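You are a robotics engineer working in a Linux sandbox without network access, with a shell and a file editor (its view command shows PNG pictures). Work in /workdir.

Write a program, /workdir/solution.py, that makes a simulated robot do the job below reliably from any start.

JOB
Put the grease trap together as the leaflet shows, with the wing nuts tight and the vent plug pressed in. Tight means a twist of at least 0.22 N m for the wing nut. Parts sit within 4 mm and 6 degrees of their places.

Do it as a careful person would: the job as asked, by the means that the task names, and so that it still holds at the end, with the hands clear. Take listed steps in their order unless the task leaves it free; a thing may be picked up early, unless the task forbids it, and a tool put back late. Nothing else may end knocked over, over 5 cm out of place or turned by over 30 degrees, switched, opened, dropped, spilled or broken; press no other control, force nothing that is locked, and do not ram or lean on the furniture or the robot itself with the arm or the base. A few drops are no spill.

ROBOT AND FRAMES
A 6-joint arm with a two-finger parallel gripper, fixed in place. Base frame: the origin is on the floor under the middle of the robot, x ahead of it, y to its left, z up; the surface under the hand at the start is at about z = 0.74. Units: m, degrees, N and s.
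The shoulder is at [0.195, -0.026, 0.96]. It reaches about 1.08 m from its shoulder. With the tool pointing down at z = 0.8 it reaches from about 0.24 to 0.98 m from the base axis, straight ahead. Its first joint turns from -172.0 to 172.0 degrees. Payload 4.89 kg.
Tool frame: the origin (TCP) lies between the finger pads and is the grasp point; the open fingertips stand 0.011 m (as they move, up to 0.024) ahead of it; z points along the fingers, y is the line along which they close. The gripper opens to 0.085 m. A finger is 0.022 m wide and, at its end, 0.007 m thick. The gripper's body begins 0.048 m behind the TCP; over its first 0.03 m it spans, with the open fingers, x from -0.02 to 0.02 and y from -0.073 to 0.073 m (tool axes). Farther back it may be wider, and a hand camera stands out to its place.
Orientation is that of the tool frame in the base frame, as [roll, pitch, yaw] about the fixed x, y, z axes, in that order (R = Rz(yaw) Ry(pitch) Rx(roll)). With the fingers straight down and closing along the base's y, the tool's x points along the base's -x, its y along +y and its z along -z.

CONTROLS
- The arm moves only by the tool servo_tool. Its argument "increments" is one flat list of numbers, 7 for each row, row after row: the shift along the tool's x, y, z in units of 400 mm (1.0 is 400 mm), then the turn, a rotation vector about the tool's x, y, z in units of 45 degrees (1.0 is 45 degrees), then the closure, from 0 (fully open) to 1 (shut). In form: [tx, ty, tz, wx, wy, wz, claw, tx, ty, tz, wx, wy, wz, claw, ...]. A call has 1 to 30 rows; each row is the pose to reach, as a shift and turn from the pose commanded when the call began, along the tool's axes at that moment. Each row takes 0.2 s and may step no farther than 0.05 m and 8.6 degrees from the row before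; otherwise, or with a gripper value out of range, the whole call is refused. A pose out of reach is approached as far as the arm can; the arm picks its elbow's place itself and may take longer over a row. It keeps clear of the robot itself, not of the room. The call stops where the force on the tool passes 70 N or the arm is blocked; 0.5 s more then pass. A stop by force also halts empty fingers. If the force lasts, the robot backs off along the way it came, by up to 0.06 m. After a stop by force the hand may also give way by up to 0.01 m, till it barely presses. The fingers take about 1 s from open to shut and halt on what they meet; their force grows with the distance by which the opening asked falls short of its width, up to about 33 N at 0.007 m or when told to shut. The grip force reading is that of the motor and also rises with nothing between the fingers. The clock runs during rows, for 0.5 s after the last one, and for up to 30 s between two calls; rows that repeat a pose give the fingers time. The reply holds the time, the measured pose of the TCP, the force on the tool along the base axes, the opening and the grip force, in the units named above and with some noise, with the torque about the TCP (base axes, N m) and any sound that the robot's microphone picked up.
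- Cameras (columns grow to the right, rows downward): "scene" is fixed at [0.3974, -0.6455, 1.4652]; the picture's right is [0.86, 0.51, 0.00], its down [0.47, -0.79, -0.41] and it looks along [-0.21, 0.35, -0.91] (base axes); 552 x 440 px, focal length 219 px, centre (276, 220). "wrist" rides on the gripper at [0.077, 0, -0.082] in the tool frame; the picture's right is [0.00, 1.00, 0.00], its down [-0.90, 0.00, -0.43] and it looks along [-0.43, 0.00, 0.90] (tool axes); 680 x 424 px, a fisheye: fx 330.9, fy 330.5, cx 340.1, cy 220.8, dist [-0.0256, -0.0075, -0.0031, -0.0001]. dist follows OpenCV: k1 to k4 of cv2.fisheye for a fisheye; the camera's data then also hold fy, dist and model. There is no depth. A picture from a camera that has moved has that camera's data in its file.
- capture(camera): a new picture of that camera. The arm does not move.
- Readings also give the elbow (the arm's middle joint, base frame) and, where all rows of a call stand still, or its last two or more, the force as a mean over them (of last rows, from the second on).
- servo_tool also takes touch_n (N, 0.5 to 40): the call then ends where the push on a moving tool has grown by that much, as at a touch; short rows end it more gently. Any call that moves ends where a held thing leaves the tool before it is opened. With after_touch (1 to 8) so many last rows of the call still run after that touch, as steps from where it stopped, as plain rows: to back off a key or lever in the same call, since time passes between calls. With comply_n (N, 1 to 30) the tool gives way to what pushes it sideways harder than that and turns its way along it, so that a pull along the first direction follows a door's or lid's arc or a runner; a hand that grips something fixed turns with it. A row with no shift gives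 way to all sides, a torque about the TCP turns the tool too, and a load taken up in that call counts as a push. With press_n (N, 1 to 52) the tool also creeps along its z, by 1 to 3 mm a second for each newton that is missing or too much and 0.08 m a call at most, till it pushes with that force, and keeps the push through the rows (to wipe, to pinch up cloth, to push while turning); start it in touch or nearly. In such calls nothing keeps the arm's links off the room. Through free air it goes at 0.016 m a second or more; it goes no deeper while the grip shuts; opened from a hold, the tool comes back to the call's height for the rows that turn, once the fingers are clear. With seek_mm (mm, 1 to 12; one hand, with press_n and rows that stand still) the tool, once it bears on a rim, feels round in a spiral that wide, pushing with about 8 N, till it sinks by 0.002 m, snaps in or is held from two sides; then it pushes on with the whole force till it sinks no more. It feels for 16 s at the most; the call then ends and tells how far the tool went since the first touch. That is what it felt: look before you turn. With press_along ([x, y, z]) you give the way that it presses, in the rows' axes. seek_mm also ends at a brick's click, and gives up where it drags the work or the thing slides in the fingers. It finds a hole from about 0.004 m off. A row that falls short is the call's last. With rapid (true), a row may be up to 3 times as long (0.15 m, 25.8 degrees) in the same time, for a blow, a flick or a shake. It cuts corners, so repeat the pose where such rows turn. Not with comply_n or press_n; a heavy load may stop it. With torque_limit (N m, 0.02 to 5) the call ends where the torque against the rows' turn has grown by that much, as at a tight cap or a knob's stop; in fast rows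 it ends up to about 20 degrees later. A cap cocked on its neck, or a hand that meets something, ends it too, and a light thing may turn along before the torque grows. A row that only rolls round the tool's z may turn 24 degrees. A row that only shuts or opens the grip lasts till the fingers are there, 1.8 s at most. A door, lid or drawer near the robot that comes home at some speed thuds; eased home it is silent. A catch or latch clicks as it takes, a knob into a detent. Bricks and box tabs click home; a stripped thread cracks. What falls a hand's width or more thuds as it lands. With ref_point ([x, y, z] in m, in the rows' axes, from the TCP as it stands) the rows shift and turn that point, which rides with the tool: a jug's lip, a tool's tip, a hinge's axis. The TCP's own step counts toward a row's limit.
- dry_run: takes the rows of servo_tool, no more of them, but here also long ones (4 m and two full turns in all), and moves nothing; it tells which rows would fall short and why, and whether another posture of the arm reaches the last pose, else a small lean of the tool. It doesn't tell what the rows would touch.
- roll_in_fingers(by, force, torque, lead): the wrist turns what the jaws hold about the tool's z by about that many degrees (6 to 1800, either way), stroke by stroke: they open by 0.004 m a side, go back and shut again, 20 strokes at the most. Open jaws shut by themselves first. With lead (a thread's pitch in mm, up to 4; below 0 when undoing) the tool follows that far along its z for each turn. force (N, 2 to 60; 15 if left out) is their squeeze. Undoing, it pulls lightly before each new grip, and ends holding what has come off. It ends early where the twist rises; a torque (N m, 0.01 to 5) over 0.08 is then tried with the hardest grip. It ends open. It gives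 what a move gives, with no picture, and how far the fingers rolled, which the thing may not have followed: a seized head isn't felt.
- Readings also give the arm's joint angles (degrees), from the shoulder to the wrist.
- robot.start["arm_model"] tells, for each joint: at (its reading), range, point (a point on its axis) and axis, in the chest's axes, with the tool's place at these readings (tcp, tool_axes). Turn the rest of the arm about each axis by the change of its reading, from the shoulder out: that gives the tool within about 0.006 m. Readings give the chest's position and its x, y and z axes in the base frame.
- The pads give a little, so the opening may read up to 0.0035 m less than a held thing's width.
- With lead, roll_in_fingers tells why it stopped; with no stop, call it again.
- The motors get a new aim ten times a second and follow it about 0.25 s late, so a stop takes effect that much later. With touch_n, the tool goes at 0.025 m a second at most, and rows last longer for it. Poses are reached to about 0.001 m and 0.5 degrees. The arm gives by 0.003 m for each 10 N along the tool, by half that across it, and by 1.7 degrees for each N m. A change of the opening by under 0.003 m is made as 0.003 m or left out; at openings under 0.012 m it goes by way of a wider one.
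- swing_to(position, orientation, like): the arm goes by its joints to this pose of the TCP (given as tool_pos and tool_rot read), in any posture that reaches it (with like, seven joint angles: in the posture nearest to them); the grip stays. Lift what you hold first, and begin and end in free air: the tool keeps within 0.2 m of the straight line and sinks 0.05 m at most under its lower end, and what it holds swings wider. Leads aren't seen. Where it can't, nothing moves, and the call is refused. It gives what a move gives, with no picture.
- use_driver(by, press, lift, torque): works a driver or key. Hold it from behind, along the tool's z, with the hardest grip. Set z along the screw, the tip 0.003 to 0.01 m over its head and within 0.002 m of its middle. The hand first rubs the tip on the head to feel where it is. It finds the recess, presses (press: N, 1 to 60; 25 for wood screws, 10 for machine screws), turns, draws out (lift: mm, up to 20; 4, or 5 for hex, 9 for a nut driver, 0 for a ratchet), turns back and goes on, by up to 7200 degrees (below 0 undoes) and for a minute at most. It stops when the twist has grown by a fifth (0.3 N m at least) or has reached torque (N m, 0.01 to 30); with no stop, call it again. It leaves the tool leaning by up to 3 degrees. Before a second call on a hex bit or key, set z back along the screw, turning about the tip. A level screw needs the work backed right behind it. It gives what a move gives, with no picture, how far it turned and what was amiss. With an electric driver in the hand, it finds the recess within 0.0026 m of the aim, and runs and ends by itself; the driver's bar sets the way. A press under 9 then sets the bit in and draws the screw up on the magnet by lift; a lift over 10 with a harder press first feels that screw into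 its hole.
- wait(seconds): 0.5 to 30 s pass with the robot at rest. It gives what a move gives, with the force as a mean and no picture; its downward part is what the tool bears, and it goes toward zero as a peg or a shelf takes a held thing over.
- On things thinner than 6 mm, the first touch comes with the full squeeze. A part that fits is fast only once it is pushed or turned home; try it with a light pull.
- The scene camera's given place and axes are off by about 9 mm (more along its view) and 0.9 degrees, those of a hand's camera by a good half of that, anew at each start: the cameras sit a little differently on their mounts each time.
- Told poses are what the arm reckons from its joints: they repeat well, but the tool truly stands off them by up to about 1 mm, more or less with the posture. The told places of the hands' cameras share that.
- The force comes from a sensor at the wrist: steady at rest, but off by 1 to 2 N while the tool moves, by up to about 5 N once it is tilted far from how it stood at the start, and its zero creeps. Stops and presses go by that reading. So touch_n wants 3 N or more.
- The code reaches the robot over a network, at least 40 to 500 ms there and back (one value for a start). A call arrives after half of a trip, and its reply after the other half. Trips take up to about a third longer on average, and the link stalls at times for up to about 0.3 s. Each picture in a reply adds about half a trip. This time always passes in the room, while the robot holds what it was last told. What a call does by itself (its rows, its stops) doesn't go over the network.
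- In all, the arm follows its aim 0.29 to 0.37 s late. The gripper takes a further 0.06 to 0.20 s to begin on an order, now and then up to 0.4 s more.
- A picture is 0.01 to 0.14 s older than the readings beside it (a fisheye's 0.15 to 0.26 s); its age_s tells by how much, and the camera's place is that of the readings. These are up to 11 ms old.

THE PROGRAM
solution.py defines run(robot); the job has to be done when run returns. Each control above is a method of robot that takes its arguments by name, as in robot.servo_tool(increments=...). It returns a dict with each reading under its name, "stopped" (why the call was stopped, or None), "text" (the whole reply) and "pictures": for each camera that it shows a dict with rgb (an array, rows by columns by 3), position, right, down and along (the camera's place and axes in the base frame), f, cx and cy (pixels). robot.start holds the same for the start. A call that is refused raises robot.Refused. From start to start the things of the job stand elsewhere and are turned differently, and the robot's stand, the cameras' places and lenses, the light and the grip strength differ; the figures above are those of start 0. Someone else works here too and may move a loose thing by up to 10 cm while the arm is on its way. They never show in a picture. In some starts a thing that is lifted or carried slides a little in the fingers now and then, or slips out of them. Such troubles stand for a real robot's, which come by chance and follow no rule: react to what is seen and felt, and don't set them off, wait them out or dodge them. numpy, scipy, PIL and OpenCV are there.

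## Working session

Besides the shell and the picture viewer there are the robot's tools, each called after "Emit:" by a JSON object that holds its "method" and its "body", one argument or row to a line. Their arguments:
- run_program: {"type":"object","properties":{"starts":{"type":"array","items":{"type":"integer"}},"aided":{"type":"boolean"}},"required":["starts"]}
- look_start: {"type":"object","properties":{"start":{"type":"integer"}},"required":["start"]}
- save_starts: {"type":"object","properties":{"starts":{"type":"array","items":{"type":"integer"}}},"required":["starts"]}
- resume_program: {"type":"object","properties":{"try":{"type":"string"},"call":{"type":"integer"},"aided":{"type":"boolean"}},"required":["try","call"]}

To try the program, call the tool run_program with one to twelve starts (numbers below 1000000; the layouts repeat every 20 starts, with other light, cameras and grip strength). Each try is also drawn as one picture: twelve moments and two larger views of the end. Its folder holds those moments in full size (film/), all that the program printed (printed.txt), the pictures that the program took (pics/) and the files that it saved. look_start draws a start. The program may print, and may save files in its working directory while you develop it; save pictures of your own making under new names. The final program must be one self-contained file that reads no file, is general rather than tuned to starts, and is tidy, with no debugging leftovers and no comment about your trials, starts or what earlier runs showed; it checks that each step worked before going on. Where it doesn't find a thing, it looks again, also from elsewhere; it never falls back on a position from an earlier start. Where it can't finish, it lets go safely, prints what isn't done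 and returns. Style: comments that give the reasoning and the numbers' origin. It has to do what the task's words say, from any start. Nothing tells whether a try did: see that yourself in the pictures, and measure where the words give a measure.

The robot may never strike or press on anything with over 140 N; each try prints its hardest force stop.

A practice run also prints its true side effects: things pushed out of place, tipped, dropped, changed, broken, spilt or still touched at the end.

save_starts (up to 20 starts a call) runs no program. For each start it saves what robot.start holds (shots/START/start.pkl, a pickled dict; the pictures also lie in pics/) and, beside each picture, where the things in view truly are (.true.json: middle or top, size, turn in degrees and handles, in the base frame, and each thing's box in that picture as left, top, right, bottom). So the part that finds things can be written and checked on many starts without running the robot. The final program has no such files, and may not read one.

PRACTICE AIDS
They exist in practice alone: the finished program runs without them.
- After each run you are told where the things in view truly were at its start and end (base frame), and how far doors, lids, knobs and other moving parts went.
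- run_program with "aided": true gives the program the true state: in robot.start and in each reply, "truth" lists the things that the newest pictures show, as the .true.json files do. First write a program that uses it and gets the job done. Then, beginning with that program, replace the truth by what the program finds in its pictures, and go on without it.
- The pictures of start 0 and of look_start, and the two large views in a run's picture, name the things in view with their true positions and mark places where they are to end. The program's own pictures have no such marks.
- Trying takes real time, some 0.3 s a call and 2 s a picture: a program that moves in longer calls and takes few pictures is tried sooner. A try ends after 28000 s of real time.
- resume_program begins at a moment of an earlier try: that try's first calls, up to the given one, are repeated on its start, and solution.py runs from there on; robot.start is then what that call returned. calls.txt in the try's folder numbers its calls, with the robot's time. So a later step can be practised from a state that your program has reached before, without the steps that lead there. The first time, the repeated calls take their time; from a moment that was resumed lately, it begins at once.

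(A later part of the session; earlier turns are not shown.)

```bash
cd /workdir/dev; cat p2b_search.py p3_things.py
```

```text
def edge_field(views, grid, z, channel, power):
    """The direction in which a channel rises, as complex numbers on a level grid, averaged over the
    views. Only what truly lies at that level falls on the same cell in all of them. With power 2
    the angle is doubled, which makes a step up and a step down count alike."""
    points = np.dstack([grid, np.full(grid.shape[:2], z)])
    total, count = 0, 0
    for view in views:
        pixels = view.project(points).astype(np.float32)
        image = cv2.GaussianBlur(cv2.remap(view.channel(channel), pixels, None, cv2.INTER_LINEAR), (0, 0), 0.8)
        slope = (cv2.Sobel(image, -1, 1, 0) + 1j * cv2.Sobel(image, -1, 0, 1)) / 8
        seen = view.shows(points[::3, ::3].reshape(-1, 3), 5 * MM).reshape(points[::3, ::3].shape[:2])
        seen = cv2.resize(seen.astype(np.float32), slope.shape, interpolation=cv2.INTER_LINEAR) > 0.99
        total, count = total + seen * (slope / (np.abs(slope) + 2.5)) ** power, count + seen
    return (total / np.maximum(count, min(2, len(views)))).astype(np.complex64)


def candidates(views, thing, middle, span, most):
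    """The upright poses, within span of middle and at its level, whose cues match the views best."""
    size = np.abs(thing.corners[:, :2]).max()
    cell = np.clip(size / 12, 1.5 * MM, 3 * MM)
    n = next_fast_len(int(2 * (span + size) / cell))
    steps = (np.arange(n) - n // 2) * cell
    grid = np.dstack(np.meshgrid(steps, steps)) + middle[:2]
    groups = []
    for edges, channel in thing.cues:
        for z, power in {(p[2], 1 if s else 2) for p, s in zip(edges.points, edges.sign)}:
            part = edges.where((edges.points[:, 2] == z) & ((edges.sign == 0) == (power == 2)))
            outward = (part.along[:, 1] - 1j * part.along[:, 0]) * np.where(part.sign, part.sign, 1)
            field = fft2(edge_field(views, grid, middle[2] + z, channel, power))
            groups.append((field, (part.points[:, 0] + 1j * part.points[:, 1]) / cell, outward, power))
    best, best_yaw = np.full((n, n), -np.inf), np.zeros((n, n))
    for yaw in np.arange(0, max(thing.period, 1), np.degrees(1.5 * cell / size)):
        turned, spectrum = np.exp(1j * np.radians(yaw)), 0
        for field, places, outward, power in groups:
            kernel = np.zeros((n, n), np.complex64)
            at = np.round(places * turned)
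            np.add.at(kernel, (at.imag.astype(int), at.real.astype(int)), (outward * turned) ** power)
            spectrum = spectrum + field * np.conj(fft2(kernel))
        score = ifft2(spectrum).real / sum(len(group[1]) for group in groups)
        best_yaw[score > best] = yaw
        best = np.maximum(best, score)
    best[np.linalg.norm(grid - middle[:2], axis=2) > span] = 0
    found = []
    while len(found) < most and best.max() > 0.15:
        peak = np.unravel_index(best.argmax(), best.shape)
        found.append(upright([*grid[peak], middle[2]], best_yaw[peak]))
        best[np.linalg.norm(grid - grid[peak], axis=2) < max(0.5 * size, 15 * MM)] = 0
    return found


# ----------------------------------------------------------------------------------------------
# The kit. Sizes are in mm, measured on the parts; each frame has z up and its origin on the top face.
# ----------------------------------------------------------------------------------------------

TABLE = 0.740
TRAY = TABLE + 4 * MM
TRAY_RIM = TABLE + 16 * MM


class Thing:
    """solids: its convex pieces. marks: edges of its top side that show in brightness. paint: its
    colour, if its contour shows by that. period: the turn after which it looks the same (0: round).
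    cues: the level outlines to search for, each with its channel."""

    def __init__(self, name, solids, marks=NO_EDGES, paint=None, period=360, cues=None):
        self.name, self.solids, self.marks, self.paint, self.period = name, solids, marks, paint, period
        self.cues = cues or [(marks, "grey")]
        self.corners = np.vstack(solids)
        self.height = -self.corners[:, 2].min()
        self.top = self.corners[:, 2].max()
        self.size = np.abs(self.corners[:, :2]).max()

    def outlines(self, view, pose):
        found = [(self.marks, "grey")] if len(self.marks.points) else []
        if self.paint:
            found.append((silhouette(view.camera.p, pose, self.solids, min(3 * MM, self.size / 10)), self.paint))
        return found


class Part(Thing):
    """A thing that is put in. The fingers close along its y."""

    def handled(self, width, opening, grip_z, rim, slack=16, push=8, stand=None, leeway=(6, 6, 3, 0, 0, 6),
                doubt=0.6, falls=()):
        """width: what the fingers close on; opening: theirs around it; grip_z: the level of the grip.
        rim: the level, in the tank's frame, at which its foot meets the narrowest place. slack: how far
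        from its seat it may seem to be when it is let go. push: the newtons that seat it. stand: its
        origin's height over a tray. leeway: how far off a guess of its pose may be (mm along, degrees
        about its axes). doubt: a fit with less support than this is not the part. falls: the tilts at
        which its shape lets it come to rest once it has tipped over."""
        self.width, self.opening, self.grip_z = width * MM, opening * MM, grip_z * MM
        self.rim, self.slack = rim * MM, slack * MM
        self.level = TRAY + (self.height if stand is None else stand * MM)
        self.leeway = (*leeway[:5], leeway[5] if self.period else 0)
        self.push, self.doubt = push, doubt
        self.long = max(self.height, self.size) > 40 * MM
        self.inside, self.fallen = Pose(), [Fallen(self, tilt) for tilt in falls]
        return self

    def grasp(self, pitch=0):
        """The tool's pose in the part's frame."""
        return pinch(UP * self.grip_z, self.width, 0, pitch)

    def tipping(self):
        """The tilt at which it falls over, for a centre of mass at 0.6 of its height."""
        foot = self.corners[self.corners[:, 2] == -self.height]
        return np.degrees(np.arctan2(foot[:, 1].max(), 0.6 * (self.height + self.top)))


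class Fallen(Thing):
    """A part that has tipped over about its x, on a tray or on the table. inside is its pose in this upright frame."""

    def __init__(self, part, tilt):
        self.inside = Pose(R=turn(x=tilt)) * Pose(UP * (part.height - part.top) / 2)
        solids = [self.inside(solid) for solid in part.solids]
        self.step = min(3 * MM, part.size / 10)
        plan = silhouette(0.4 * UP, Pose(), solids, self.step)
        plan = Edges(plan.points * [1, 1, 0], unit(plan.along * [1, 1, 0]), -1 if part.paint else 0)
        super().__init__(part.name, solids, paint=part.paint, cues=[(plan, part.paint or "grey")])
        self.level, self.leeway, self.doubt = (TRAY + TABLE) / 2 + self.height, (6, 6, 3, 6, 0, 10), 0.6

    def outlines(self, view, pose):
        contour = silhouette(view.camera.p, pose, self.solids, self.step)
        return [(contour, self.paint) if self.paint else (Edges(contour.points, contour.along, 0), "grey")]


class Held:
    """A part as the hand camera sees it between the fingers. It can only slide in the pads' plane,
    so of its contour only what runs across that plane is telling."""

    def __init__(self, part):
        self.part = part

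    def outlines(self, view, pose):
        part = self.part
        if part is LID:      # its ends lie outside the picture
            return part.outlines(view, pose)
        contour = silhouette(view.camera.p, pose, part.solids, min(MM, part.width / 8))
        ends = contour.where(np.abs(contour.along[:, 1]) > 0.6)
        return [(ends, part.paint) if part.paint else (Edges(ends.points, ends.along, 0), "grey"), (part.marks, "grey")]


def baffle(colour):
    top_edge = line(np.array([-53.5, 0, 0]) * MM, np.array([53.5, 0, 0]) * MM, 0, 3 * MM)
    plate = box((-53.5, 53.5), (-1.5, 1.5), (-95, 0))
    part = Part(colour + " baffle", [plate], NO_EDGES, colour, 180, [(top_edge, colour)])
    return part.handled(3, 20, -14, rim=0, leeway=(6, 6, 1, 2, 0, 6))


def tube(name, head, bore, head_height, shank, height, paint=None):
    rings = circle(0, 0, 0, head, -1) + circle(0, 0, 0, bore, 1)
    cues = [(rings, "grey")] + ([(circle(0, 0, 0, head, -1), paint)] if paint else [])
    return Part(name, [drum(head, (-head_height, 0)), drum(shank, (-height, -head_height))], rings, paint, 0, cues)


def wing(side):
    outline = [(5, -9), (15.5, -5), (18, 6), (14, 10), (6, 0)]
    return np.array([(side * x, y, z) for x, z in outline for y in (-1.8, 1.8)]) * MM


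def at(x, y, z, yaw=0):
    return upright(np.array([x, y, z]) * MM, yaw)


# The tank's origin is in the middle of the gasket's top, 113 mm over the table; x points to the outlet.
TANK_TOP = TABLE + 113 * MM
STUD_TOP, LID_TOP = 19, 3.5
STUDS = [(138, 48), (-138, -48), (138, -48), (-138, 48)]      # crosswise, so that the lid is drawn down evenly
GASKET = rectangle(131, 64, 0, 1)
WALLS = [box((-152, 152), (56 * s, 72 * s), (-113, 0)) for s in (1, -1)]
WALLS += [box((123 * s, 152 * s), (-72, 72), (-113, 0)) for s in (1, -1)]
WALLS += [box((x - 3, x + 3), (y - 3, y + 3), (0, STUD_TOP)) for x, y in STUDS]
HULL = [box((-126, 126), (-59, 59), (-113, 0)), box((-152, 152), (-72, 72), (-4, 0))]      # its body and its flange
TANK = Thing("tank", WALLS, GASKET, period=180, cues=[(GASKET + rectangle(148, 72, 0, 0, 8), "grey")])
# Only the cup's ring, which is off the middle, tells the empty tank's ends apart.
CUP_RING = Thing("cup ring", WALLS, circle(36, 0, -33.5, 29.5, 0, 48) + circle(36, 0, -33.5, 25.5, 0, 48))

BAFFLES = BLUE, YELLOW, GREEN = baffle("blue"), baffle("yellow"), baffle("green")
BASKET = Part("strainer basket", [box((-28, 28), (-28, 28), (-90, 0))],
              rectangle(28, 28, 0, -1) + rectangle(26, 26, 0, 1), None, 90,
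              [(rectangle(29, 29, 0, -1) + rectangle(25, 25, 0, 1), "grey")])
BASKET.handled(56, 70, -8, rim=-55, doubt=0.7)
CUP = tube("skimming cup", 27.5, 21.3, 20, 23.5, 65, "orange").handled(55, 70, -7, rim=-30, falls=[85])
INLET = tube("inlet pipe", 18, 10.6, 24, 13.5, 54).handled(35, 50, -10, rim=-30, doubt=0.7, falls=[90])
OUTLET = tube("outlet pipe", 18, 10.6, 24, 13.5, 84).handled(35, 50, -10, rim=-30, doubt=0.7, falls=[86])

# The lid's origin is in the middle of its plate; x points to the vent. It may lie aslant on its tray's rails.
VENT = Thing("vent", [drum(11.5, (0, 8))], circle(85, 0, 8, 7.1, 1, 24))
PLATE = rectangle(148, 72, 0, 0, 6)
LID = Part("lid", [box((-148, 148), (-72, 72), (-3, 0)), box((-43, 43), (-8, 8), (20, 31))],
           sum((circle(x, y, 0, 4.1, 1, 10) for x, y in STUDS), PLATE), None, 180,
           [(PLATE + rectangle(43, 8, 29, 1), "grey")])
LID.handled(16, 35, 19, rim=STUD_TOP, slack=4, stand=9, leeway=(6, 6, 5, 4, 4, 4), doubt=0.4)

ON_LID = TANK_TOP + LID_TOP * MM

# A nut's origin is on top of its hub, with x along the wings, which rise 10 mm above it. Held by the
# hub, it stays in line with the tool, and once the hub slips the pads drive the wings.
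NUT = Part("wing nut", [drum(6.5, (-11, 0), 16), wing(1), wing(-1)], circle(0, 0, 0, 3.3, 1, 14), "brass", 180,
           [(rectangle(18, 3, 0, -1, 2) + circle(0, 0, 0, 6.5, -1, 16), "brass")])
NUT.handled(13, 30, 0, rim=STUD_TOP, slack=3.5, stand=10, leeway=(5, 5, 3, 0, 0, 15), doubt=0.46, falls=[90, 117, 140])
PITCH, THREAD = 1 * MM, 7 * MM      # the thread's lead, and the nut's way on it down to the lid
WINGS = 46 * MM                     # the opening at which the fingers swing past the wings
WING_THICKNESS = 3.6 * MM

# The plug is a push fit, and those take 24 N at most.
PLUG = Part("vent plug", [drum(12, (-14, 0)), drum(6.5, (-24, -14))], NO_EDGES, "red", 0,
            [(circle(0, 0, 0, 12, -1), "red")])
PLUG.handled(24, 44, -2, rim=STUD_TOP, slack=3, push=28, stand=26, falls=[60, 90, 180])

# The leaflet's steps 2 to 8, with each part's seat in the tank's frame. Within a step the nearer
# part on the tray comes first. A nut's seat is where it rests on the start of the thread.
STEPS = [(YELLOW, at(-3, 0, -8.5, 90)), (GREEN, at(75, 0, -8.5, 90)), (BLUE, at(-75, 0, -8.5, 90)),
         (BASKET, at(-39, 0, -13.5)), (CUP, at(36, 0, -13)), (OUTLET, at(102, 0, -9.5)), (INLET, at(-102, 0, -9.5)),
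         (LID, at(0, 0, LID_TOP)), *[(NUT, at(x, y, 21)) for x, y in STUDS], (PLUG, at(85, 0, 26))]
```

```bash
cd /workdir/dev; cat p4_arm.py p5_find.py
```

```text
# ----------------------------------------------------------------------------------------------
# Moving
# ----------------------------------------------------------------------------------------------

TOUCH = 5      # newtons; the sensor is off by up to 2 while the tool moves


class Trouble(Exception):
    """A step didn't work."""


class Missing(Trouble):
    """A thing isn't to be seen anywhere."""


class Astray(Trouble):
    """A part that was let go doesn't sit right. pose is where it is, if that is known."""

    def __init__(self, why, pose):
        super().__init__(why)
        self.pose = pose


def spread(mm, degrees):
    """The covariance of a pose's shift and turn."""
    return np.diag(np.r_[np.broadcast_to(mm, 3) * MM, np.radians([degrees] * 3)] ** 2)


class Arm:
    """Moves the tool to poses in the base frame and keeps the latest readings."""

    def __init__(self, robot):
        self.robot, self.mount = robot, np.zeros(6)
        self.note(robot.start)
        self.lens = self.pose.inverse() * View(robot.start["pictures"]["wrist"]).told
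        # Rows count from the commanded pose. That isn't told, so it is estimated; doubt is its covariance.
        self.aim, self.doubt = self.pose, spread(0.5, 0.2)
        self.claw = float(np.clip(1 - self.opening / FULL_OPENING, 0, 1))

    def note(self, reply):
        self.reply = reply
        self.pose = Pose(reply["tool_pos"], turn(*reply["tool_rot"]))
        self.opening = reply["gripper_width"]
        self.force, self.twist = np.array(reply.get("mean force", reply["ft_force"])), reply["moment"][2]

    def send(self, poses, claws=None, **options):
        """Runs through the poses, 30 rows a call. Returns why it stopped early, or None."""
        claws = claws or [self.claw] * len(poses)
        for first in range(0, len(poses), 30):
            start, rows = self.aim, []
            for pose, self.claw in zip(poses[first:first + 30], claws[first:]):
                step = start.inverse() * pose
                rows += [*step.p / 0.4, *np.degrees(spin_of(step.R)) / 45, self.claw]
            self.note(self.robot.servo_tool(increments=[float(v) for v in rows], **options))
            stopped = self.reply["stopped"]
            if "seek_mm" in options or (stopped and "row's line" not in self.reply["text"]):
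                # The command is reset to where the tool was at the stop, which it may have left since.
                self.aim, self.doubt = self.pose, spread(3, 3)
            elif stopped or "press_n" in options:
                pose = min(poses, key=lambda row: abs(row.p[2] - self.pose.p[2])) if stopped else pose
                self.aim, self.doubt = pose.at_height(self.pose.p[2]), self.doubt + spread((0.5, 0.5, 3), 0)
            else:
                self.aim = pose
            lever = np.eye(6)      # an error in the turn becomes one in place as the tool travels
            lever[:3, 3:] = np.cross(np.eye(3), self.aim.p - start.p).T
            self.doubt = lever @ self.doubt @ lever.T
            if stopped:
                return stopped
        if not options and len(poses) > 1 and poses[-1] is poses[-2]:
            self.learn()
        return None

    def learn(self):
        """A Kalman step: at rest the tool stands within about 0.6 mm and 0.3 degrees of the command."""
        gain = self.doubt @ np.linalg.inv(self.doubt + spread(0.6, 0.3))
        fix = gain @ np.r_[self.pose.p - self.aim.p, spin_of(self.pose.R @ self.aim.R.T)]
        self.aim = Pose(self.aim.p + fix[:3], spin(fix[3:]) @ self.aim.R)
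        self.doubt = self.doubt - gain @ self.doubt

    def path(self, goals, step=0.04, start=None):
        """Rows along straight lines through the goals, with a half step at both ends of each leg."""
        start = start or self.aim
        poses = [start]
        for goal in goals:
            shift, rotation = goal.p - start.p, spin_of(goal.R @ start.R.T)
            count = int(np.ceil(max(np.linalg.norm(shift) / step, np.degrees(np.linalg.norm(rotation)) / 8) - 1e-6))
            shares = np.r_[(np.arange(count) + 0.5) / count, 1] if count > 1 else [1] * count
            for share in shares:
                pose = within_reach(Pose(start.p + share * shift, spin(share * rotation) @ start.R))
                if np.linalg.norm(pose.p - poses[-1].p) > 0.049:
                    poses.append(Pose((pose.p + poses[-1].p) / 2, pose.R))
                poses.append(pose)
            start = goal
        return poses[1:] or poses

    def run(self, poses, claws=None):
        """Through free air, where any stop is a trouble."""
        stopped = self.send(poses, claws)
        if stopped:
            raise Trouble(f"the arm was stopped: {stopped}")

    def move(self, *goals, step=0.04):
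        poses = self.path(goals, step)
        self.run(poses + poses[-1:] * 2)

    def travel(self, goal, height, opening=None):
        """Up to the height, across and down to the goal. The hand turns in the sense that doesn't take
        the last joint past its stop, and the fingers move to the opening only up there, in free air."""
        start = self.aim
        (_, heading, angle), (_, end_heading, end_angle) = posture(start), posture(goal)
        yaw, end_yaw = hand_yaw(start.R), hand_yaw(goal.R)
        sweep = angle - end_angle + wrap(end_heading - heading)
        sweep += wrap(end_yaw - yaw - sweep)
        lean, end_lean = turn(z=-yaw) @ start.R, turn(z=-end_yaw) @ goal.R
        a, b = start.at_height(max(start.p[2], height)), goal.at_height(max(goal.p[2], height))
        legs = int(abs(sweep) // 120) + 1
        way = [Pose(a.p + s * (b.p - a.p), turn(z=yaw + s * sweep) @ spin(s * spin_of(end_lean @ lean.T)) @ lean)
               for s in np.arange(1, legs + 1) / legs]
        over = self.path([a, *way])
        down = self.path([goal], start=over[-1])
        claw = self.claw if opening is None else 1 - opening / FULL_OPENING
        self.run(over + over[-1:] + down + down[-1:] * 2, [self.claw] * len(over) + [claw] * (len(down) + 3))

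    def descend(self, goal, step=3 * MM):
        """Straight down to the goal; says whether it ended early, at a touch. The stop comes 0.3 s
        late and the arm gives 0.3 mm a newton, so at 3 mm a row the force peaks near 20 N."""
        return self.send(self.path([goal], step, goal.at_height(self.aim.p[2])), touch_n=TOUCH) is not None

    def lower(self, to, step=3 * MM):
        return self.descend(self.aim.at_height(to), step)

    def press(self, force, rows=8, **options):
        self.send([self.aim] * rows, press_n=force, press_along=[float(v) for v in -UP @ self.aim.R], **options)

    def grip(self, opening):
        self.send([self.aim] * 2, [1 - opening / FULL_OPENING] * 2)

    def settle(self, goal, point=(0, 0, 0)):
        """Goes to the goal and trims the command till a point that rides with the tool is where the
        goal puts it. The joints stick a little, so misses under 0.6 mm can't be trimmed away."""
        self.move(goal)
        for _ in range(2):
            miss, twist = goal(point) - self.pose(point), spin_of(goal.R @ self.pose.R.T)
            askew = np.linalg.norm(twist) > np.radians(0.5)
            if np.linalg.norm(miss[:2]) < 0.6 * MM and not askew:
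                break
            R = spin(0.6 * twist * askew) @ self.aim.R
            self.move(Pose(self.aim(point) + 0.7 * miss - R @ point, R))

    def look(self, camera="wrist"):
        return self.view(self.robot.capture(camera=camera), camera)

    def view(self, reply, camera):
        picture = reply["pictures"][camera]
        if camera != "wrist":
            return View(picture)
        self.pose = View(picture).told * self.lens.inverse()      # the tool may have crept since its last reading
        return View(picture, self.mount, self.pose, self.opening)


# ----------------------------------------------------------------------------------------------
# Finding things
# ----------------------------------------------------------------------------------------------

ROUGH, FINE = (8, 5, 3, 2), (4, 3, 2)      # search widths in pixels, round by round
CLEAR = 0.93                               # at this height the empty hand passes over the finished trap
MOVED = 0.13                               # how far around its last place a thing is looked for first


def apart(a, b):
    return np.linalg.norm(a.p[:2] - b.p[:2])


def best_of(fits):
    return max(fits, key=lambda fit: fit.support, default=None)


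def facing(views, pose, mark, lead=0.45):
    """The pose or its half turn, whichever shows the mark with that much more support; None if neither does."""
    poses = pose, pose.turned(180)
    a, b = (fit_edges(views, mark, p, (1.5, 1.5, 1.5, 0, 0, 0), (3, 2)).support for p in poses)
    _say('facing', mark.name, round(a, 2), round(b, 2))  #DBG
    return poses[int(b > a)] if abs(a - b) > lead else None


def matches(views, shapes, middle, span, most=4, floor=TRAY):
    """The poses within span of middle in which the views show a part in one of its shapes, best first."""
    # The contour of what lies on its side isn't level, so two views may blur it where each alone doesn't.
    searches = [(shape, views) for shape in shapes]
    if len(views) > 1:
        searches += [(shape, [view]) for shape in shapes[1:] for view in views[:2]]
    fits = []
    for shape, seen in searches:
        level = floor - TRAY + shape.level
        for pose in candidates(seen, shape, np.r_[middle[:2], level], span, most):
            # A baffle's cue is a mere line, which its window or its holes may draw aside, so it needs the wider search.
            fit = fit_edges(views, shape, pose, shape.leeway, ROUGH if shape in BAFFLES else FINE)
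            if abs(fit.pose.p[2] - level) < 15 * MM:      # from above, the two pipes differ only in their 30 mm of height
                fits.append((fit, shape))
    _say('matches', shapes[0].name, [(_ps(f.pose * s.inside), round(f.support, 2), f.count) for f, s in fits if f.support > 0.4])  #DBG
    found = []
    for fit, shape in sorted(fits, key=lambda pair: -pair[0].support):
        pose = fit.pose * shape.inside
        if fit.support > shape.doubt and fit.count > 20 and all(apart(pose, other) > 20 * MM for other in found):
            found.append(pose)
    return found


def baffle_in_hand(view, part, guess, standing=False):
    """A held baffle shows edge-on, as a strip down the picture from the near bottom corner to the far top one.
    Their rows tell its slide and its swing. If a finger hides the far one, it is taken to hang straight.
    One that stands on the tray can only be off along its length."""
    corners = np.array([(-53.5, 0, -95), (53.5, 0, 0), (-53.5, 0, 0)]) * MM
    columns, rows = view.project(view.tool(guess(corners))).astype(int).T
    band = view.channel(part.paint)[:, columns.min() - 30:columns.max() + 31]
    strip = band[:, 22:-22].max(1) - np.median(band, 1)
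    middle = rows[2] + 40      # on the top edge, ahead of the fingers
    shown = strip > 0.22 * np.median(strip[middle - 20:middle + 20])
    first = middle - np.argmin(shown[middle::-1])
    last = np.flatnonzero(shown[:rows[1] + 12]).max(initial=0)
    slope, ends = np.gradient(strip), []
    for row, sign in (first, 1), (last, -1):
        near = np.arange(max(row - 4, 0), min(row + 5, len(strip)))
        ends.append(np.average(near, weights=np.maximum(sign * slope[near], 1e-6) ** 2))
    seen = np.array([abs(first - rows[0]) < 45, rows[1] - last < 35 and not standing])

    def moved(x):
        return guess * (Pose([x[0] * MM, 0, 0]) if standing else Pose([0, 0, -x[0] * MM], turn(y=x[1])))

    def misses(x):
        return np.r_[(view.project(view.tool(moved(x)(corners[:2])))[:, 1] - ends) * seen, 0.01 * x[0], 0.5 * x[1]]

    return moved(least_squares(misses, [0.0, 0.0], bounds=(-25, 25)).x)


def gaskets_in(view, middle):
    """The tank as a single view of an uncorrected camera may show it. That leaves its height in doubt,
    and the rim's other edges fit nearly as well at other heights, so each height keeps its fit."""
    fits = [fit_edges([view], TANK, pose, (10, 10, 15, 0, 0, 3), ROUGH) for rise in (-18, -9, 0, 9, 18)
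            for pose in candidates([view], TANK, np.r_[middle[:2], TANK_TOP + rise * MM], MOVED, 1)]
    return [fit for i, fit in enumerate(fits) if all(abs(fit.pose.p[2] - other.pose.p[2]) > MM for other in fits[:i])]


class Bench:
    """Knows where the tank and the loose parts are, and looks for them."""

    def __init__(self, arm):
        self.arm = arm
        self.tank = None
        self.landmark = TANK, Pose()      # what the tank is followed by, and where that is in its frame
        self.fitted = []                  # (part, seat) of what is in the tank
        self.places = {}                  # part: where loose ones were last seen
        self.spare = None                 # a spot on which a part may be set down

    def look_at(self, target, distance, yaw, pitch):
        self.arm.travel(viewpoint(target, distance, yaw, pitch), CLEAR, FULL_OPENING)
        return self.arm.look()

    def heading(self):
        return np.degrees(np.arctan2(*(self.tank.p - SHOULDER)[1::-1]))

    def outward(self, yaw):
        """The yaw or its opposite, whichever keeps the hand camera on the robot's side."""
        return self.heading() + wrap(yaw - self.heading(), 180)

    def from_above(self):
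        return viewpoint(self.tank.p + turn(z=self.heading()) @ [0.06, 0, 0], 0.36, self.heading(), -15)

    def look_over(self, ahead, left, across):
        """A view of the bench at a place relative to the tank. The fingers hide the picture's far part,
        so the camera aims 80 mm beyond the middle of what it is to show."""
        yaw = self.heading() + across
        middle = self.tank.p + turn(z=self.heading()) @ [ahead, left, -0.07]
        return self.look_at(middle + turn(z=yaw) @ [0.08, 0, 0], 0.42, yaw, -5)

    def find_tank(self):
        """Looks in the latest pictures, then all round from higher up, and confirms each sighting from
        above. The hand only turns on the spot for that, since nothing is known yet about the walls."""
        arm, ahead = self.arm, np.array([0.4, 0, TANK_TOP])      # 0.8 m around this point covers the arm's reach
        views = [arm.view(arm.robot.start, camera) for camera in ("scene", "wrist")]
        for angle in (0, 80, 160, -80, -160, None):
            fits = [fit_edges([view], TANK, pose, (10, 10, 15, 0, 0, 3), (3, 2, 2))
                    for view in views for pose in candidates([view], TANK, ahead, 0.8, 2)]
            fit = best_of(fit for fit in fits if fit.count > 140)      # most of the gasket has to be in view
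            _say('tank?', fit and (_ps(fit.pose), round(fit.support, 2), fit.count))  #DBG
            if fit and fit.support > 0.87:
                self.tank = fit.pose.at_height(TANK_TOP)
                arm.travel(self.from_above(), CLEAR, FULL_OPENING)
                view = arm.look()
                fit = best_of(gaskets_in(view, self.tank.p))
                _say('tank above', fit and (_ps(fit.pose), round(fit.support, 2), fit.count))  #DBG
                if fit and fit.support > 0.75:
                    self.tank = fit.pose.at_height(TANK_TOP)
                    return view
            if angle is not None:
                high = Pose([*arm.aim.p[:2], 1.15], hand_rotation(posture(arm.aim)[1] - angle, 10))
                arm.travel(high, 1.15, FULL_OPENING)
                views = [arm.look("scene"), arm.look()]
        raise Trouble("the tank wasn't found")

    def calibrate(self, near, views):
        """Corrects the hand camera's mount on the tank: views from opposite sides, near and far, only agree
        on the gasket's place once the mount is right. Returns the tank's pose, or None if they never do."""
        mount = self.arm.mount

        def doubt(pair):      # the two near views share the mount's error, so they must show the same height
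            a, b = pair
            return abs(a.pose.p[2] - b.pose.p[2]) / 0.05 - a.support - b.support

        for a, b in sorted(product(*(gaskets_in(view, self.tank.p) for view in near)), key=doubt)[:4]:
            # The mount's error shifts the two opposite views oppositely, so their mean is a good first guess.
            tank = a.pose.shifted((b.pose.p - a.pose.p) / 2).at_height(TANK_TOP)
            mount[:] = [*(tank.p - a.pose.p) @ near[0].told.R, 0, 0, 0]
            for seen in near, views:
                fit = fit_edges(seen, TANK, tank, (10, 10, 0.1, 0, 0, 3), (8, 6, 4, 3, 2), calibrate=True)
                tank = fit.pose.at_height(TANK_TOP)
            _say('tank', _ps(fit.pose), round(fit.support, 2), fit.count, list(mount.round(5)))  #DBG
            if fit.support > 0.9:
                return tank
        return None

    def survey(self):
        """Takes an overview, with two near views of the tank from opposite sides, and notes where everything is."""
        for _ in range(3):
            self.arm.mount[:] = 0
            views = [self.find_tank(), self.look_over(0.03, 0.3, 0), self.look_over(0.03, 0.3, 90)]
            yaw = self.outward(self.tank.yaw) + 90
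            near = [self.look_at(self.tank.p, 0.2, yaw + half, -22) for half in (0, 180)]
            views += near + [self.look_over(0.03, -0.3, -90), self.look_over(0.03, -0.3, 0)]
            tank = self.calibrate(near, views)
            self.tank = tank and facing(near, tank, CUP_RING, 0.12)
            if self.tank:
                return self.note_places(views)
        raise Trouble("the tank couldn't be measured")

    def note_places(self, views):
        parts = [part for part, _ in STEPS]
        for part in dict(STEPS):
            poses = matches(views, [part], self.tank.p, 0.62, 12 if part is NUT else 4)
            self.places[part] = [pose for pose in poses if not self.over_tank(pose.p)][:parts.count(part)]
        # The basket goes in early and leaves a level spot on its tray, with room all round.
        self.spare = self.place_of(BASKET).at_height(TRAY).p

    def follow_tank(self, view, overview):
        """Brings the tank's pose up to date; says whether the view left no doubt. From near by, a tank
        that was pushed along its length still fits its long edges and one that wasn't may seem to fit
        elsewhere, so only an overview may tell a new place."""
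        thing, offset = self.landmark
        expected = self.tank * offset
        fit = fit_edges([view], thing, expected, (2, 2, 0, 0, 0, 0.5), FINE)
        other = best_of(fit_edges([view], thing, pose, (6, 6, 0, 0, 0, 3), FINE)
                        for pose in candidates([view], thing, expected.p, MOVED, 2))
        _say('follow', overview, _ps(expected.inverse() * fit.pose), round(fit.support, 2), fit.count, other and (_ps(expected.inverse() * other.pose), round(other.support, 2), other.count))  #DBG
        better = other and other.count > 50 and other.support > max(fit.support + 0.08, 0.7)
        if better and apart(other.pose, fit.pose) > 2 * MM:
            if not overview:
                return False
            fit = other
        elif fit.count < 40 or fit.support < 0.5:
            return False
        elif overview and apart(fit.pose, expected) < 3 * MM:      # less than a view from so far can be off
            return True
        pose = upright(fit.pose.p, expected.yaw + wrap(fit.pose.yaw - expected.yaw, 180))
        self.tank = pose * offset.inverse()
        return True

    def over_tank(self, point, margin=0.0):
        return gap(point[None], self.tank, TANK.corners + UP) < margin

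    def under_flange(self, point):
        """Whether fingers at the point would be there, in part."""
        return point[2] < TANK_TOP and self.over_tank(point, 25 * MM)

    def hides(self, view, point):
        back = self.tank.inverse()
        return blocked(back(view.camera.p), back(point[None]), HULL, 0)[0]

    def look_for(self, place, distance, yaw):
        """A slanting view of a loose part. Its sight line passes the level of the tank's rim 50 mm to
        the side; if the rim is there, the camera looks straight down or, failing that, from elsewhere."""
        ways = [(yaw, 0, 0.05), (yaw, -25, 0)] + [(yaw + k, 0, 0.05) for k in sorted(range(-150, 181, 30), key=abs)]
        free = [way for way in ways if not self.over_tank(place.p - turn(z=way[0]) @ [way[2], 0, 0], 0.02)]
        return self.look_at(place.p, distance, *(free if free and place.p[2] < TANK_TOP else ways)[0][:2])

    def loose(self, views, part, middle, span):
        """Where such a part stands or lies beside the tank or else on its lid, best match first."""
        shapes = [part, *part.fallen]
        found = [pose for pose in matches(views, shapes, middle, span)
                 if not all(self.hides(view, pose.p) for view in views)]
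        if found or LID not in dict(self.fitted):
            return found
        taken = [self.tank * seat for other, seat in self.fitted if other is part]
        return [pose for pose in matches(views, shapes, middle, span, 8, ON_LID + MM)
                if self.over_tank(pose.p) and all(apart(pose, seat) > 15 * MM for seat in taken)]

    def sight(self, views, part, place):
        """Looks for the part that was at the place, and notes where it is now. None if it doesn't show."""
        self.forget(part, place)
        found = self.loose(views, part, place.p, MOVED)
        if part is LID:
            found = [pose for pose in (facing(views, pose, VENT) for pose in found) if pose]
        if not found:
            return None
        place = min(found, key=lambda pose: apart(pose, place)) if part is NUT else found[0]
        self.forget(part, place)
        self.places[part].insert(0, place)
        return place

    def place_of(self, part):
        """Where such a part was last seen. If nowhere, the bench is searched side by side, each
        from two directions, and then once more from two others."""
        sides = (0.03, 0.3), (0.03, -0.3), (-0.15, 0.12), (-0.15, -0.12), (0.1, 0)
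        for turns, (ahead, left) in product([(0, 90), (-40, 50)], sides):
            if not self.places[part]:
                views = [self.look_over(ahead, left, across * np.copysign(1, left)) for across in turns]
                middle = self.tank.p + turn(z=self.heading()) @ [ahead, left, 0]
                self.places[part] = self.loose(views, part, middle, 0.3)[:1]
        if not self.places[part]:
            raise Missing(f"no {part.name} was found")
        return self.places[part][0]

    def forget(self, part, pose):
        self.places[part] = [place for place in self.places[part] if apart(place, pose) > 20 * MM]

    def obstacles(self, near, but=None):
        """The tank and the parts within 0.2 m of near, as (pose, corners), less what is at the place but."""
        things = [(part, self.tank * seat) for part, seat in self.fitted]
        things += [(part, pose) for part, poses in self.places.items() for pose in poses
                   if but is None or apart(pose, but) > 12 * MM]
        things = [(part, pose) for part, pose in things if gap(near[None], pose, part.corners) < 0.2]
        return [(pose, solid) for thing, pose in [(TANK, self.tank), *things] for solid in thing.solids]
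```

```bash
cd /workdir/dev; sed -n 1,270p p6_job.py
```

```text
# ----------------------------------------------------------------------------------------------
# The job
# ----------------------------------------------------------------------------------------------

CARRY = 0.905      # the height of a carried part's foot: 15 mm over the lid's handle on the tank
LEANING = 1.0      # the height at which a hand that leans far over passes everything with its camera
TIGHT = 0.32       # N m: half as much again as is asked, for the thread's friction and the sensor's error
TRIES = 8


def room(hand, points, obstacles):
    """The least gap from the hand, given by its points, and the wrist to the obstacles."""
    points, joints = hand(points), wrist_joints(hand)[0]
    gaps = [min(gap(points, *obstacle), gap(joints, *obstacle) - WRIST_GIRTH) for obstacle in obstacles]
    return min(*gaps, joints[:, 2].min() - WRIST_GIRTH - TRAY)


def awkward(hand, points, obstacles, wrist=0):
    """A cost for working at this pose: for lack of room or reach, and for the last joint's way from wrist."""
    stretch, heading, angle = posture(hand.raised(0.03))
    free = room(hand, points, obstacles) / MM
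    # The leaflet and the wall stand behind the kit. So the camera is best kept on the robot's
    # side, and the hand shouldn't lean outward by more than 20 degrees.
    camera_out, _, fingers_out = turn(z=heading)[:, 0] @ hand.R
    # The weights make a millimetre short of what is needed outweigh any mere liking.
    return (0.3 * max(0, 15 - free) + 3 * max(0, 5 - free)
            + 3 * max(0, camera_out) + 100 * max(0, -fingers_out - 0.35)
            + 10 * max(0, stretch - STRETCH) / MM
            + 0.02 * abs(angle - wrist) + 20 * max(0, abs(angle) - WRIST_RANGE + 4))


def cheapest(ways):
    """Of tuples that begin with a cost, the one with the least."""
    return min(ways, key=lambda way: way[0])


def upright_pitch(lay):
    """The hand's pitch at which a part that lies so in the tool frame stands upright."""
    return np.degrees(np.arctan2(-lay.R[0, 2], -lay.R[2, 2]))


def rolled(start, degrees, sink=0.0, rate=24):
    """Rows that roll the tool about its z, which tightens for positive degrees, and sink it along z."""
    count = int(np.ceil(abs(degrees) / rate))
    return [start * Pose([0, 0, sink * k / count], turn(z=degrees * k / count)) for k in range(1, count + 1)]


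class Job:
    def __init__(self, robot):
        self.arm = Arm(robot)
        self.bench = Bench(self.arm)
        self.part = None           # what is in the hand
        self.held = None           # its pose in the tool frame
        self.bias = None           # from its pose as the hand camera shows it to the true one
        self.match = 0.0           # the support of its fit in the hand when it was gripped
        self.origin = None         # where it was taken from
        self.turned = 0.0          # how far the latest nut has been turned
        self.barred = []           # poses at which the fingers met something other than their part

    def cost(self, hand, points, obstacles):
        """How awkward a grip at this pose is. The trays' rims, pegs and clips are only known by touch."""
        alike = [other for other in self.barred
                 if apart(hand, other) < 20 * MM and np.linalg.norm(spin_of(hand.R @ other.R.T)) < np.radians(25)]
        return awkward(hand, points, obstacles) + 30 * len(alike)

    def plan(self, part, pose, seat):
        """The least awkward way to take the part and put it in: its pose and its seat, each turned
        to suit the hand, and the grasp. The hand leans only where reach or room call for it."""
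        points, seat_pose = hand_points(part.opening), self.bench.tank * seat
        loose, fixed = self.bench.obstacles(pose.p, but=pose), self.bench.obstacles(seat_pose.p)
        ways = []
        for pitch in 0, 10, -10, -20, -30:
            # In the tank there is room for the fingers only along the seat's y. A nut may go on
            # any way round, best with the wrist wound back for a long first turn.
            step, wrist = (30, -150) if part is NUT else (180, 0)
            grasp = part.grasp(pitch)
            put = {j: awkward(seat_pose.turned(j) * grasp, points, fixed, wrist) for j in range(0, 360, step)}
            for k in range(0, 360, part.period or 15):
                j = k if part is LID else min(put, key=put.get)
                cost = self.cost(pose.turned(k) * grasp, points, loose) + put[j] + 0.3 * abs(pitch)
                ways.append((cost, pose.turned(k), grasp, seat.turned(j)))
        best = cheapest(ways); _say('plan', part.name, 'cost %.1f' % best[0], 'tilt %.0f' % (180 - best[2].tilt), 'j6 %.0f' % wrist_angle(best[1] * best[2]))  #DBG
        return cheapest(ways)[1:]

    def hover(self, part, pose, seat):
        """Brings the open fingers to 15 mm over the part; returns the plan."""
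        pose, grasp, seat = self.plan(part, pose, seat)
        self.arm.travel((pose * grasp).raised(part.top - part.grip_z + 22 * MM), CLEAR, part.opening)
        return pose, grasp, seat

    def approach(self, part, seat):
        """Brings the open fingers over the part. It is measured from two views at right angles, the
        second from just over it; they agree only if it hasn't been moved in between."""
        arm, bench = self.arm, self.bench
        for attempt in range(TRIES):
            place = bench.place_of(part)
            pose, grasp, _ = self.plan(part, upright(place.p, place.yaw), seat)
            far = bench.look_for(place, 1.07 - place.p[2], bench.outward(pose.yaw + 90))
            seen = bench.sight([far], part, place)
            if attempt or not seen or self.lies_badly(part, seen, seat):      # one view may mistake how it lies
                side = bench.look_for(seen or place, 1.02 - place.p[2], bench.outward(pose.yaw))
                seen = bench.sight([far, side], part, seen or place)
                if seen and self.lies_badly(part, seen, seat):
                    self.set_aside(part, seen)
                    continue
            if not seen:
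                continue
            pose, grasp, turned_seat = self.hover(part, seen, seat)
            near = arm.look()
            pose = fit_edges([far, near], part, pose, part.leeway, ROUGH).pose
            _c = fit_edges([near], part, pose, (0,) * 6, (2,)); _say('near', _ps(seen), _ps(pose), 0, 0, round(_c.support, 2), _c.count); _truth(part, pose)  #DBG
            if part is LID:      # its long edges would fit anywhere along them, so it is known by its vent
                agrees = facing([near], pose, VENT)
            else:
                agrees = fit_edges([near], part, pose, (0,) * 6, (2,)).support > 0.8 * part.doubt
            if agrees:
                return pose, grasp, turned_seat
        raise Trouble(f"the {part.name} couldn't be made out from near by")

    def lies_badly(self, part, place, seat):
        """Whether the part has tipped over, or is a small one that leaves the hand no room for its proper grip."""
        if part.long or place.tilt > 45:
            return place.tilt > 45
        pose, grasp, _ = self.plan(part, place, seat)
        free = room(pose * grasp, hand_points(part.opening), self.bench.obstacles(pose.p, but=pose))
        return free < 4 * MM or self.by_a_rim(part, place)

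    def by_a_rim(self, part, place):
        """Whether it is a standing nut at whose hub the fingers have been barred. Only a nut is as low as a tray's rim."""
        return (part is NUT and place.tilt < 45 and apart(place, Pose(self.bench.spare)) > 30 * MM
                and any(apart(place, hand) < 20 * MM for hand in self.barred))

    def stances(self, pose, point, width, floor, yaws):
        """The ways to grip the part at the pose by that width at the point, as (cost, yaw, pitch, hand), best first."""
        points, obstacles = hand_points(width + 16 * MM), self.bench.obstacles(point, but=pose)
        # The fingertips fit under the tank's flange.
        bulk = points[points[:, 2] < -10 * MM] if self.bench.under_flange(point) else points
        found = []
        for yaw, pitch in product(yaws, range(-60, 61, 10)):
            hand = pinch(point, width, yaw, pitch)
            lift = max(0, floor + 3 * MM - hand(points)[:, 2].min())      # the fingers grow as they shut
            cost = self.cost(hand.raised(lift), bulk, obstacles) + 0.1 * (lift / MM) ** 2 + 0.1 * abs(pitch)
            found.append((cost, yaw, pitch, hand.raised(lift)))
        return sorted(found, key=lambda way: way[0])

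    def plan_aside(self, part, pose):
        """The least awkward way to take a part that lies badly and to set it on the spare spot: the
        hand's pose for the first, its rotation for the second, and the width between the fingers. To stand
        a part up, the hand leans one way and then the other. With no room for that, the part is first laid
        down in a better direction, and a small one may be fetched there by any side."""
        spare, fallen, width = self.bench.spare, pose.tilt > 45, 2 * part.size
        floor = ON_LID if pose.p[2] > TANK_TOP else np.clip(pose(part.corners)[:, 2].min(), TABLE, TRAY)
        if self.by_a_rim(part, pose):      # the tops of its wings stand at least 5 mm over the rim, so one is pinched flat
            width, floor = WING_THICKNESS, max(floor, TRAY_RIM - 2 * MM)
            takes = [way for x in (-13, 13) for way in
                     self.stances(pose, pose(np.array([x, 0, 9]) * MM), width, floor, pose.yaw + np.array([0, 180]))]
        else:
            yaws = pose.yaw + np.arange(90, 450, 180 if fallen else 15)
            takes = self.stances(pose, pose(UP * part.grip_z), width, floor, yaws)
        puts = self.stances(pose, spare + UP * (part.height + part.grip_z), width, TRAY, range(0, 360, 30))
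        best_yaw = next(yaw for _, yaw, pitch, _ in puts if pitch == -50)
        ways = []
        for cost, _, _, hand in takes:
            stands = upright_pitch(hand.inverse() * pose)
            ways += [(cost + more + 15 * ((stands - lean) / part.tipping()) ** 4, hand, down.R)
                     for more, _, lean, down in puts]
            if fallen and abs(stands - 90) < 35:
                ways.append((cost + 60 + 0.1 * abs(stands - 90), hand, hand_rotation(best_yaw, stands - 90)))
        if not part.long and width > WING_THICKNESS and apart(pose, Pose(spare)) > 30 * MM:
            middle = pose(UP * (part.top - part.height) / 2)
            cost, _, pitch, hand = self.stances(pose, middle, width, floor, range(0, 360, 15))[0]
            ways.append((cost + 80, hand, hand_rotation(best_yaw, pitch)))
        best = cheapest(ways); _say('aside', 'cost %.1f' % best[0], 'any' * (best is ways[-1]), _ps(pose), _ps(best[1]), _ps(Pose(R=best[2])), 'tilt after %.0f' % (Pose(R=best[2]) * best[1].inverse() * pose).tilt); _truth(part, pose)  #DBG
        return *cheapest(ways)[1:], width

    def set_aside(self, part, pose):
        """Takes the part as it lies and sets it down on the spare spot, to be taken anew from there."""
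        arm, bench = self.arm, self.bench
        hand, R, width = self.plan_aside(part, pose)
        opening = width + 16 * MM
        # To get under the flange, the leaning hand comes down farther back, and leaves that way.
        entry = hand.shifted(-hand.R[:, 2] * [60 * MM, 60 * MM, 0] * bench.under_flange(pose.p)).raised(30 * MM)
        arm.travel(entry.at_height(LEANING), LEANING, opening)
        if arm.descend(entry):
            self.barred.append(hand)
            raise Trouble(f"the hand has no room over the {part.name}")
        self.shut_on(part, hand, opening, 10 * MM)      # it may lie between the tray's clips
        bench.forget(part, pose)
        held = arm.pose.inverse() * pose
        corners = Pose(R=R)(held(part.corners))
        down = Pose(bench.spare - [*corners.mean(0)[:2], corners[:, 2].min()], R)
        bench.places[part].insert(0, down * held)
        arm.move(arm.aim.at_height(entry.p[2]), entry, step=5 * MM)
        arm.travel(down.at_height(LEANING), LEANING)
        arm.descend(down.raised(-5 * MM))
        arm.grip(opening)
        arm.move(arm.aim.at_height(LEANING))

    def shut_on(self, part, hand, opening, short):
        """From over the part: down to the hand's pose, or at most short of it, and shut."""
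        arm = self.arm
        arm.move(hand.at_height(arm.aim.p[2]))
        if arm.descend(hand):
            self.barred.append(hand)
            if arm.pose.p[2] > hand.p[2] + short:
                raise Trouble(f"the fingers met something on the way down to the {part.name}")
        arm.grip(0)
        if arm.opening < 1.5 * MM:      # half of the thinnest thing that is gripped
            arm.grip(opening)
            raise Trouble(f"the fingers missed the {part.name}")

    def holding(self, part):
        """The pads give, so the opening reads up to 3.5 mm short of the width."""
        return max(0.5 * part.width, part.width - 4 * MM) < self.arm.opening < part.width + 2 * MM

    def check_hold(self):
        if not self.holding(self.part):
            raise Trouble(f"the {self.part.name} slipped out")

    def take(self, part, pose, grasp):
        arm = self.arm
        self.shut_on(part, pose * grasp, part.opening, 3 * MM)
        if not self.holding(part):
            self.barred.append(pose * grasp)
            arm.grip(part.opening)
            raise Trouble(f"the {part.name} sits badly between the fingers")
        self.part, self.turned = part, 0.0
        if not self.bench.over_tank(pose.p):
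            self.origin = pose
        self.bench.forget(part, pose)
        self.lift(pose, arm.look())

    def lift(self, pose, view):
        """Notes how the part that was gripped at the pose lies in the hand, and draws it gently out of its holder."""
        arm = self.arm
        # The pads centre the part and square it up; only in their own plane does it stay as it lay.
        lay = arm.pose.inverse() * pose
        self.held = Pose(lay.p * [1, 0, 1], turn(y=upright_pitch(lay)) @ FINGERS_DOWN)
        self.match = 0.0
        self.bias = self.in_hand(view, self.held).inverse() * self.held
        _say('gripped', _ps(self.bias), round(self.match, 2)); _truth(self.part, arm.pose * self.held)  #DBG
        arm.move(arm.aim.raised(20 * MM), step=5 * MM)

    def regrip(self, grasp):
        """Squares up a baffle that may have slid or swung: it is stood on the tray, midway between two pairs
        of clips, and gripped anew. It stays between the fingers all the while, so it can't fall over."""
        arm = self.arm
        spot = upright(self.origin([0, 30 * MM, 0]), self.bench.outward(self.origin.yaw))
        hand = spot * grasp
        arm.travel(hand.raised(50 * MM), CARRY + 0.15)
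        arm.lower(hand.p[2] - 10 * MM)
        self.check_hold()
        arm.press(15)      # enough to turn it between the pads till its whole foot bears
        _say('stood', _ps(hand.inverse() * arm.pose))  #DBG
        arm.grip(9 * MM)
        arm.lower(hand.p[2])
        arm.grip(0)
        self.check_hold()
        view = arm.look()
        seen = view.tool * baffle_in_hand(view, self.part, view.tool.inverse() * spot, standing=True)
        self.lift(seen, view)

    def in_hand(self, view, guess):
        """The held part's pose in the tool frame, as the view shows it. Its weight draws it down between
        the pads, and it may swing there; in a short part that neither shows nor matters."""
        part = self.part
        if part in BAFFLES:
            return baffle_in_hand(view, part, guess)
```

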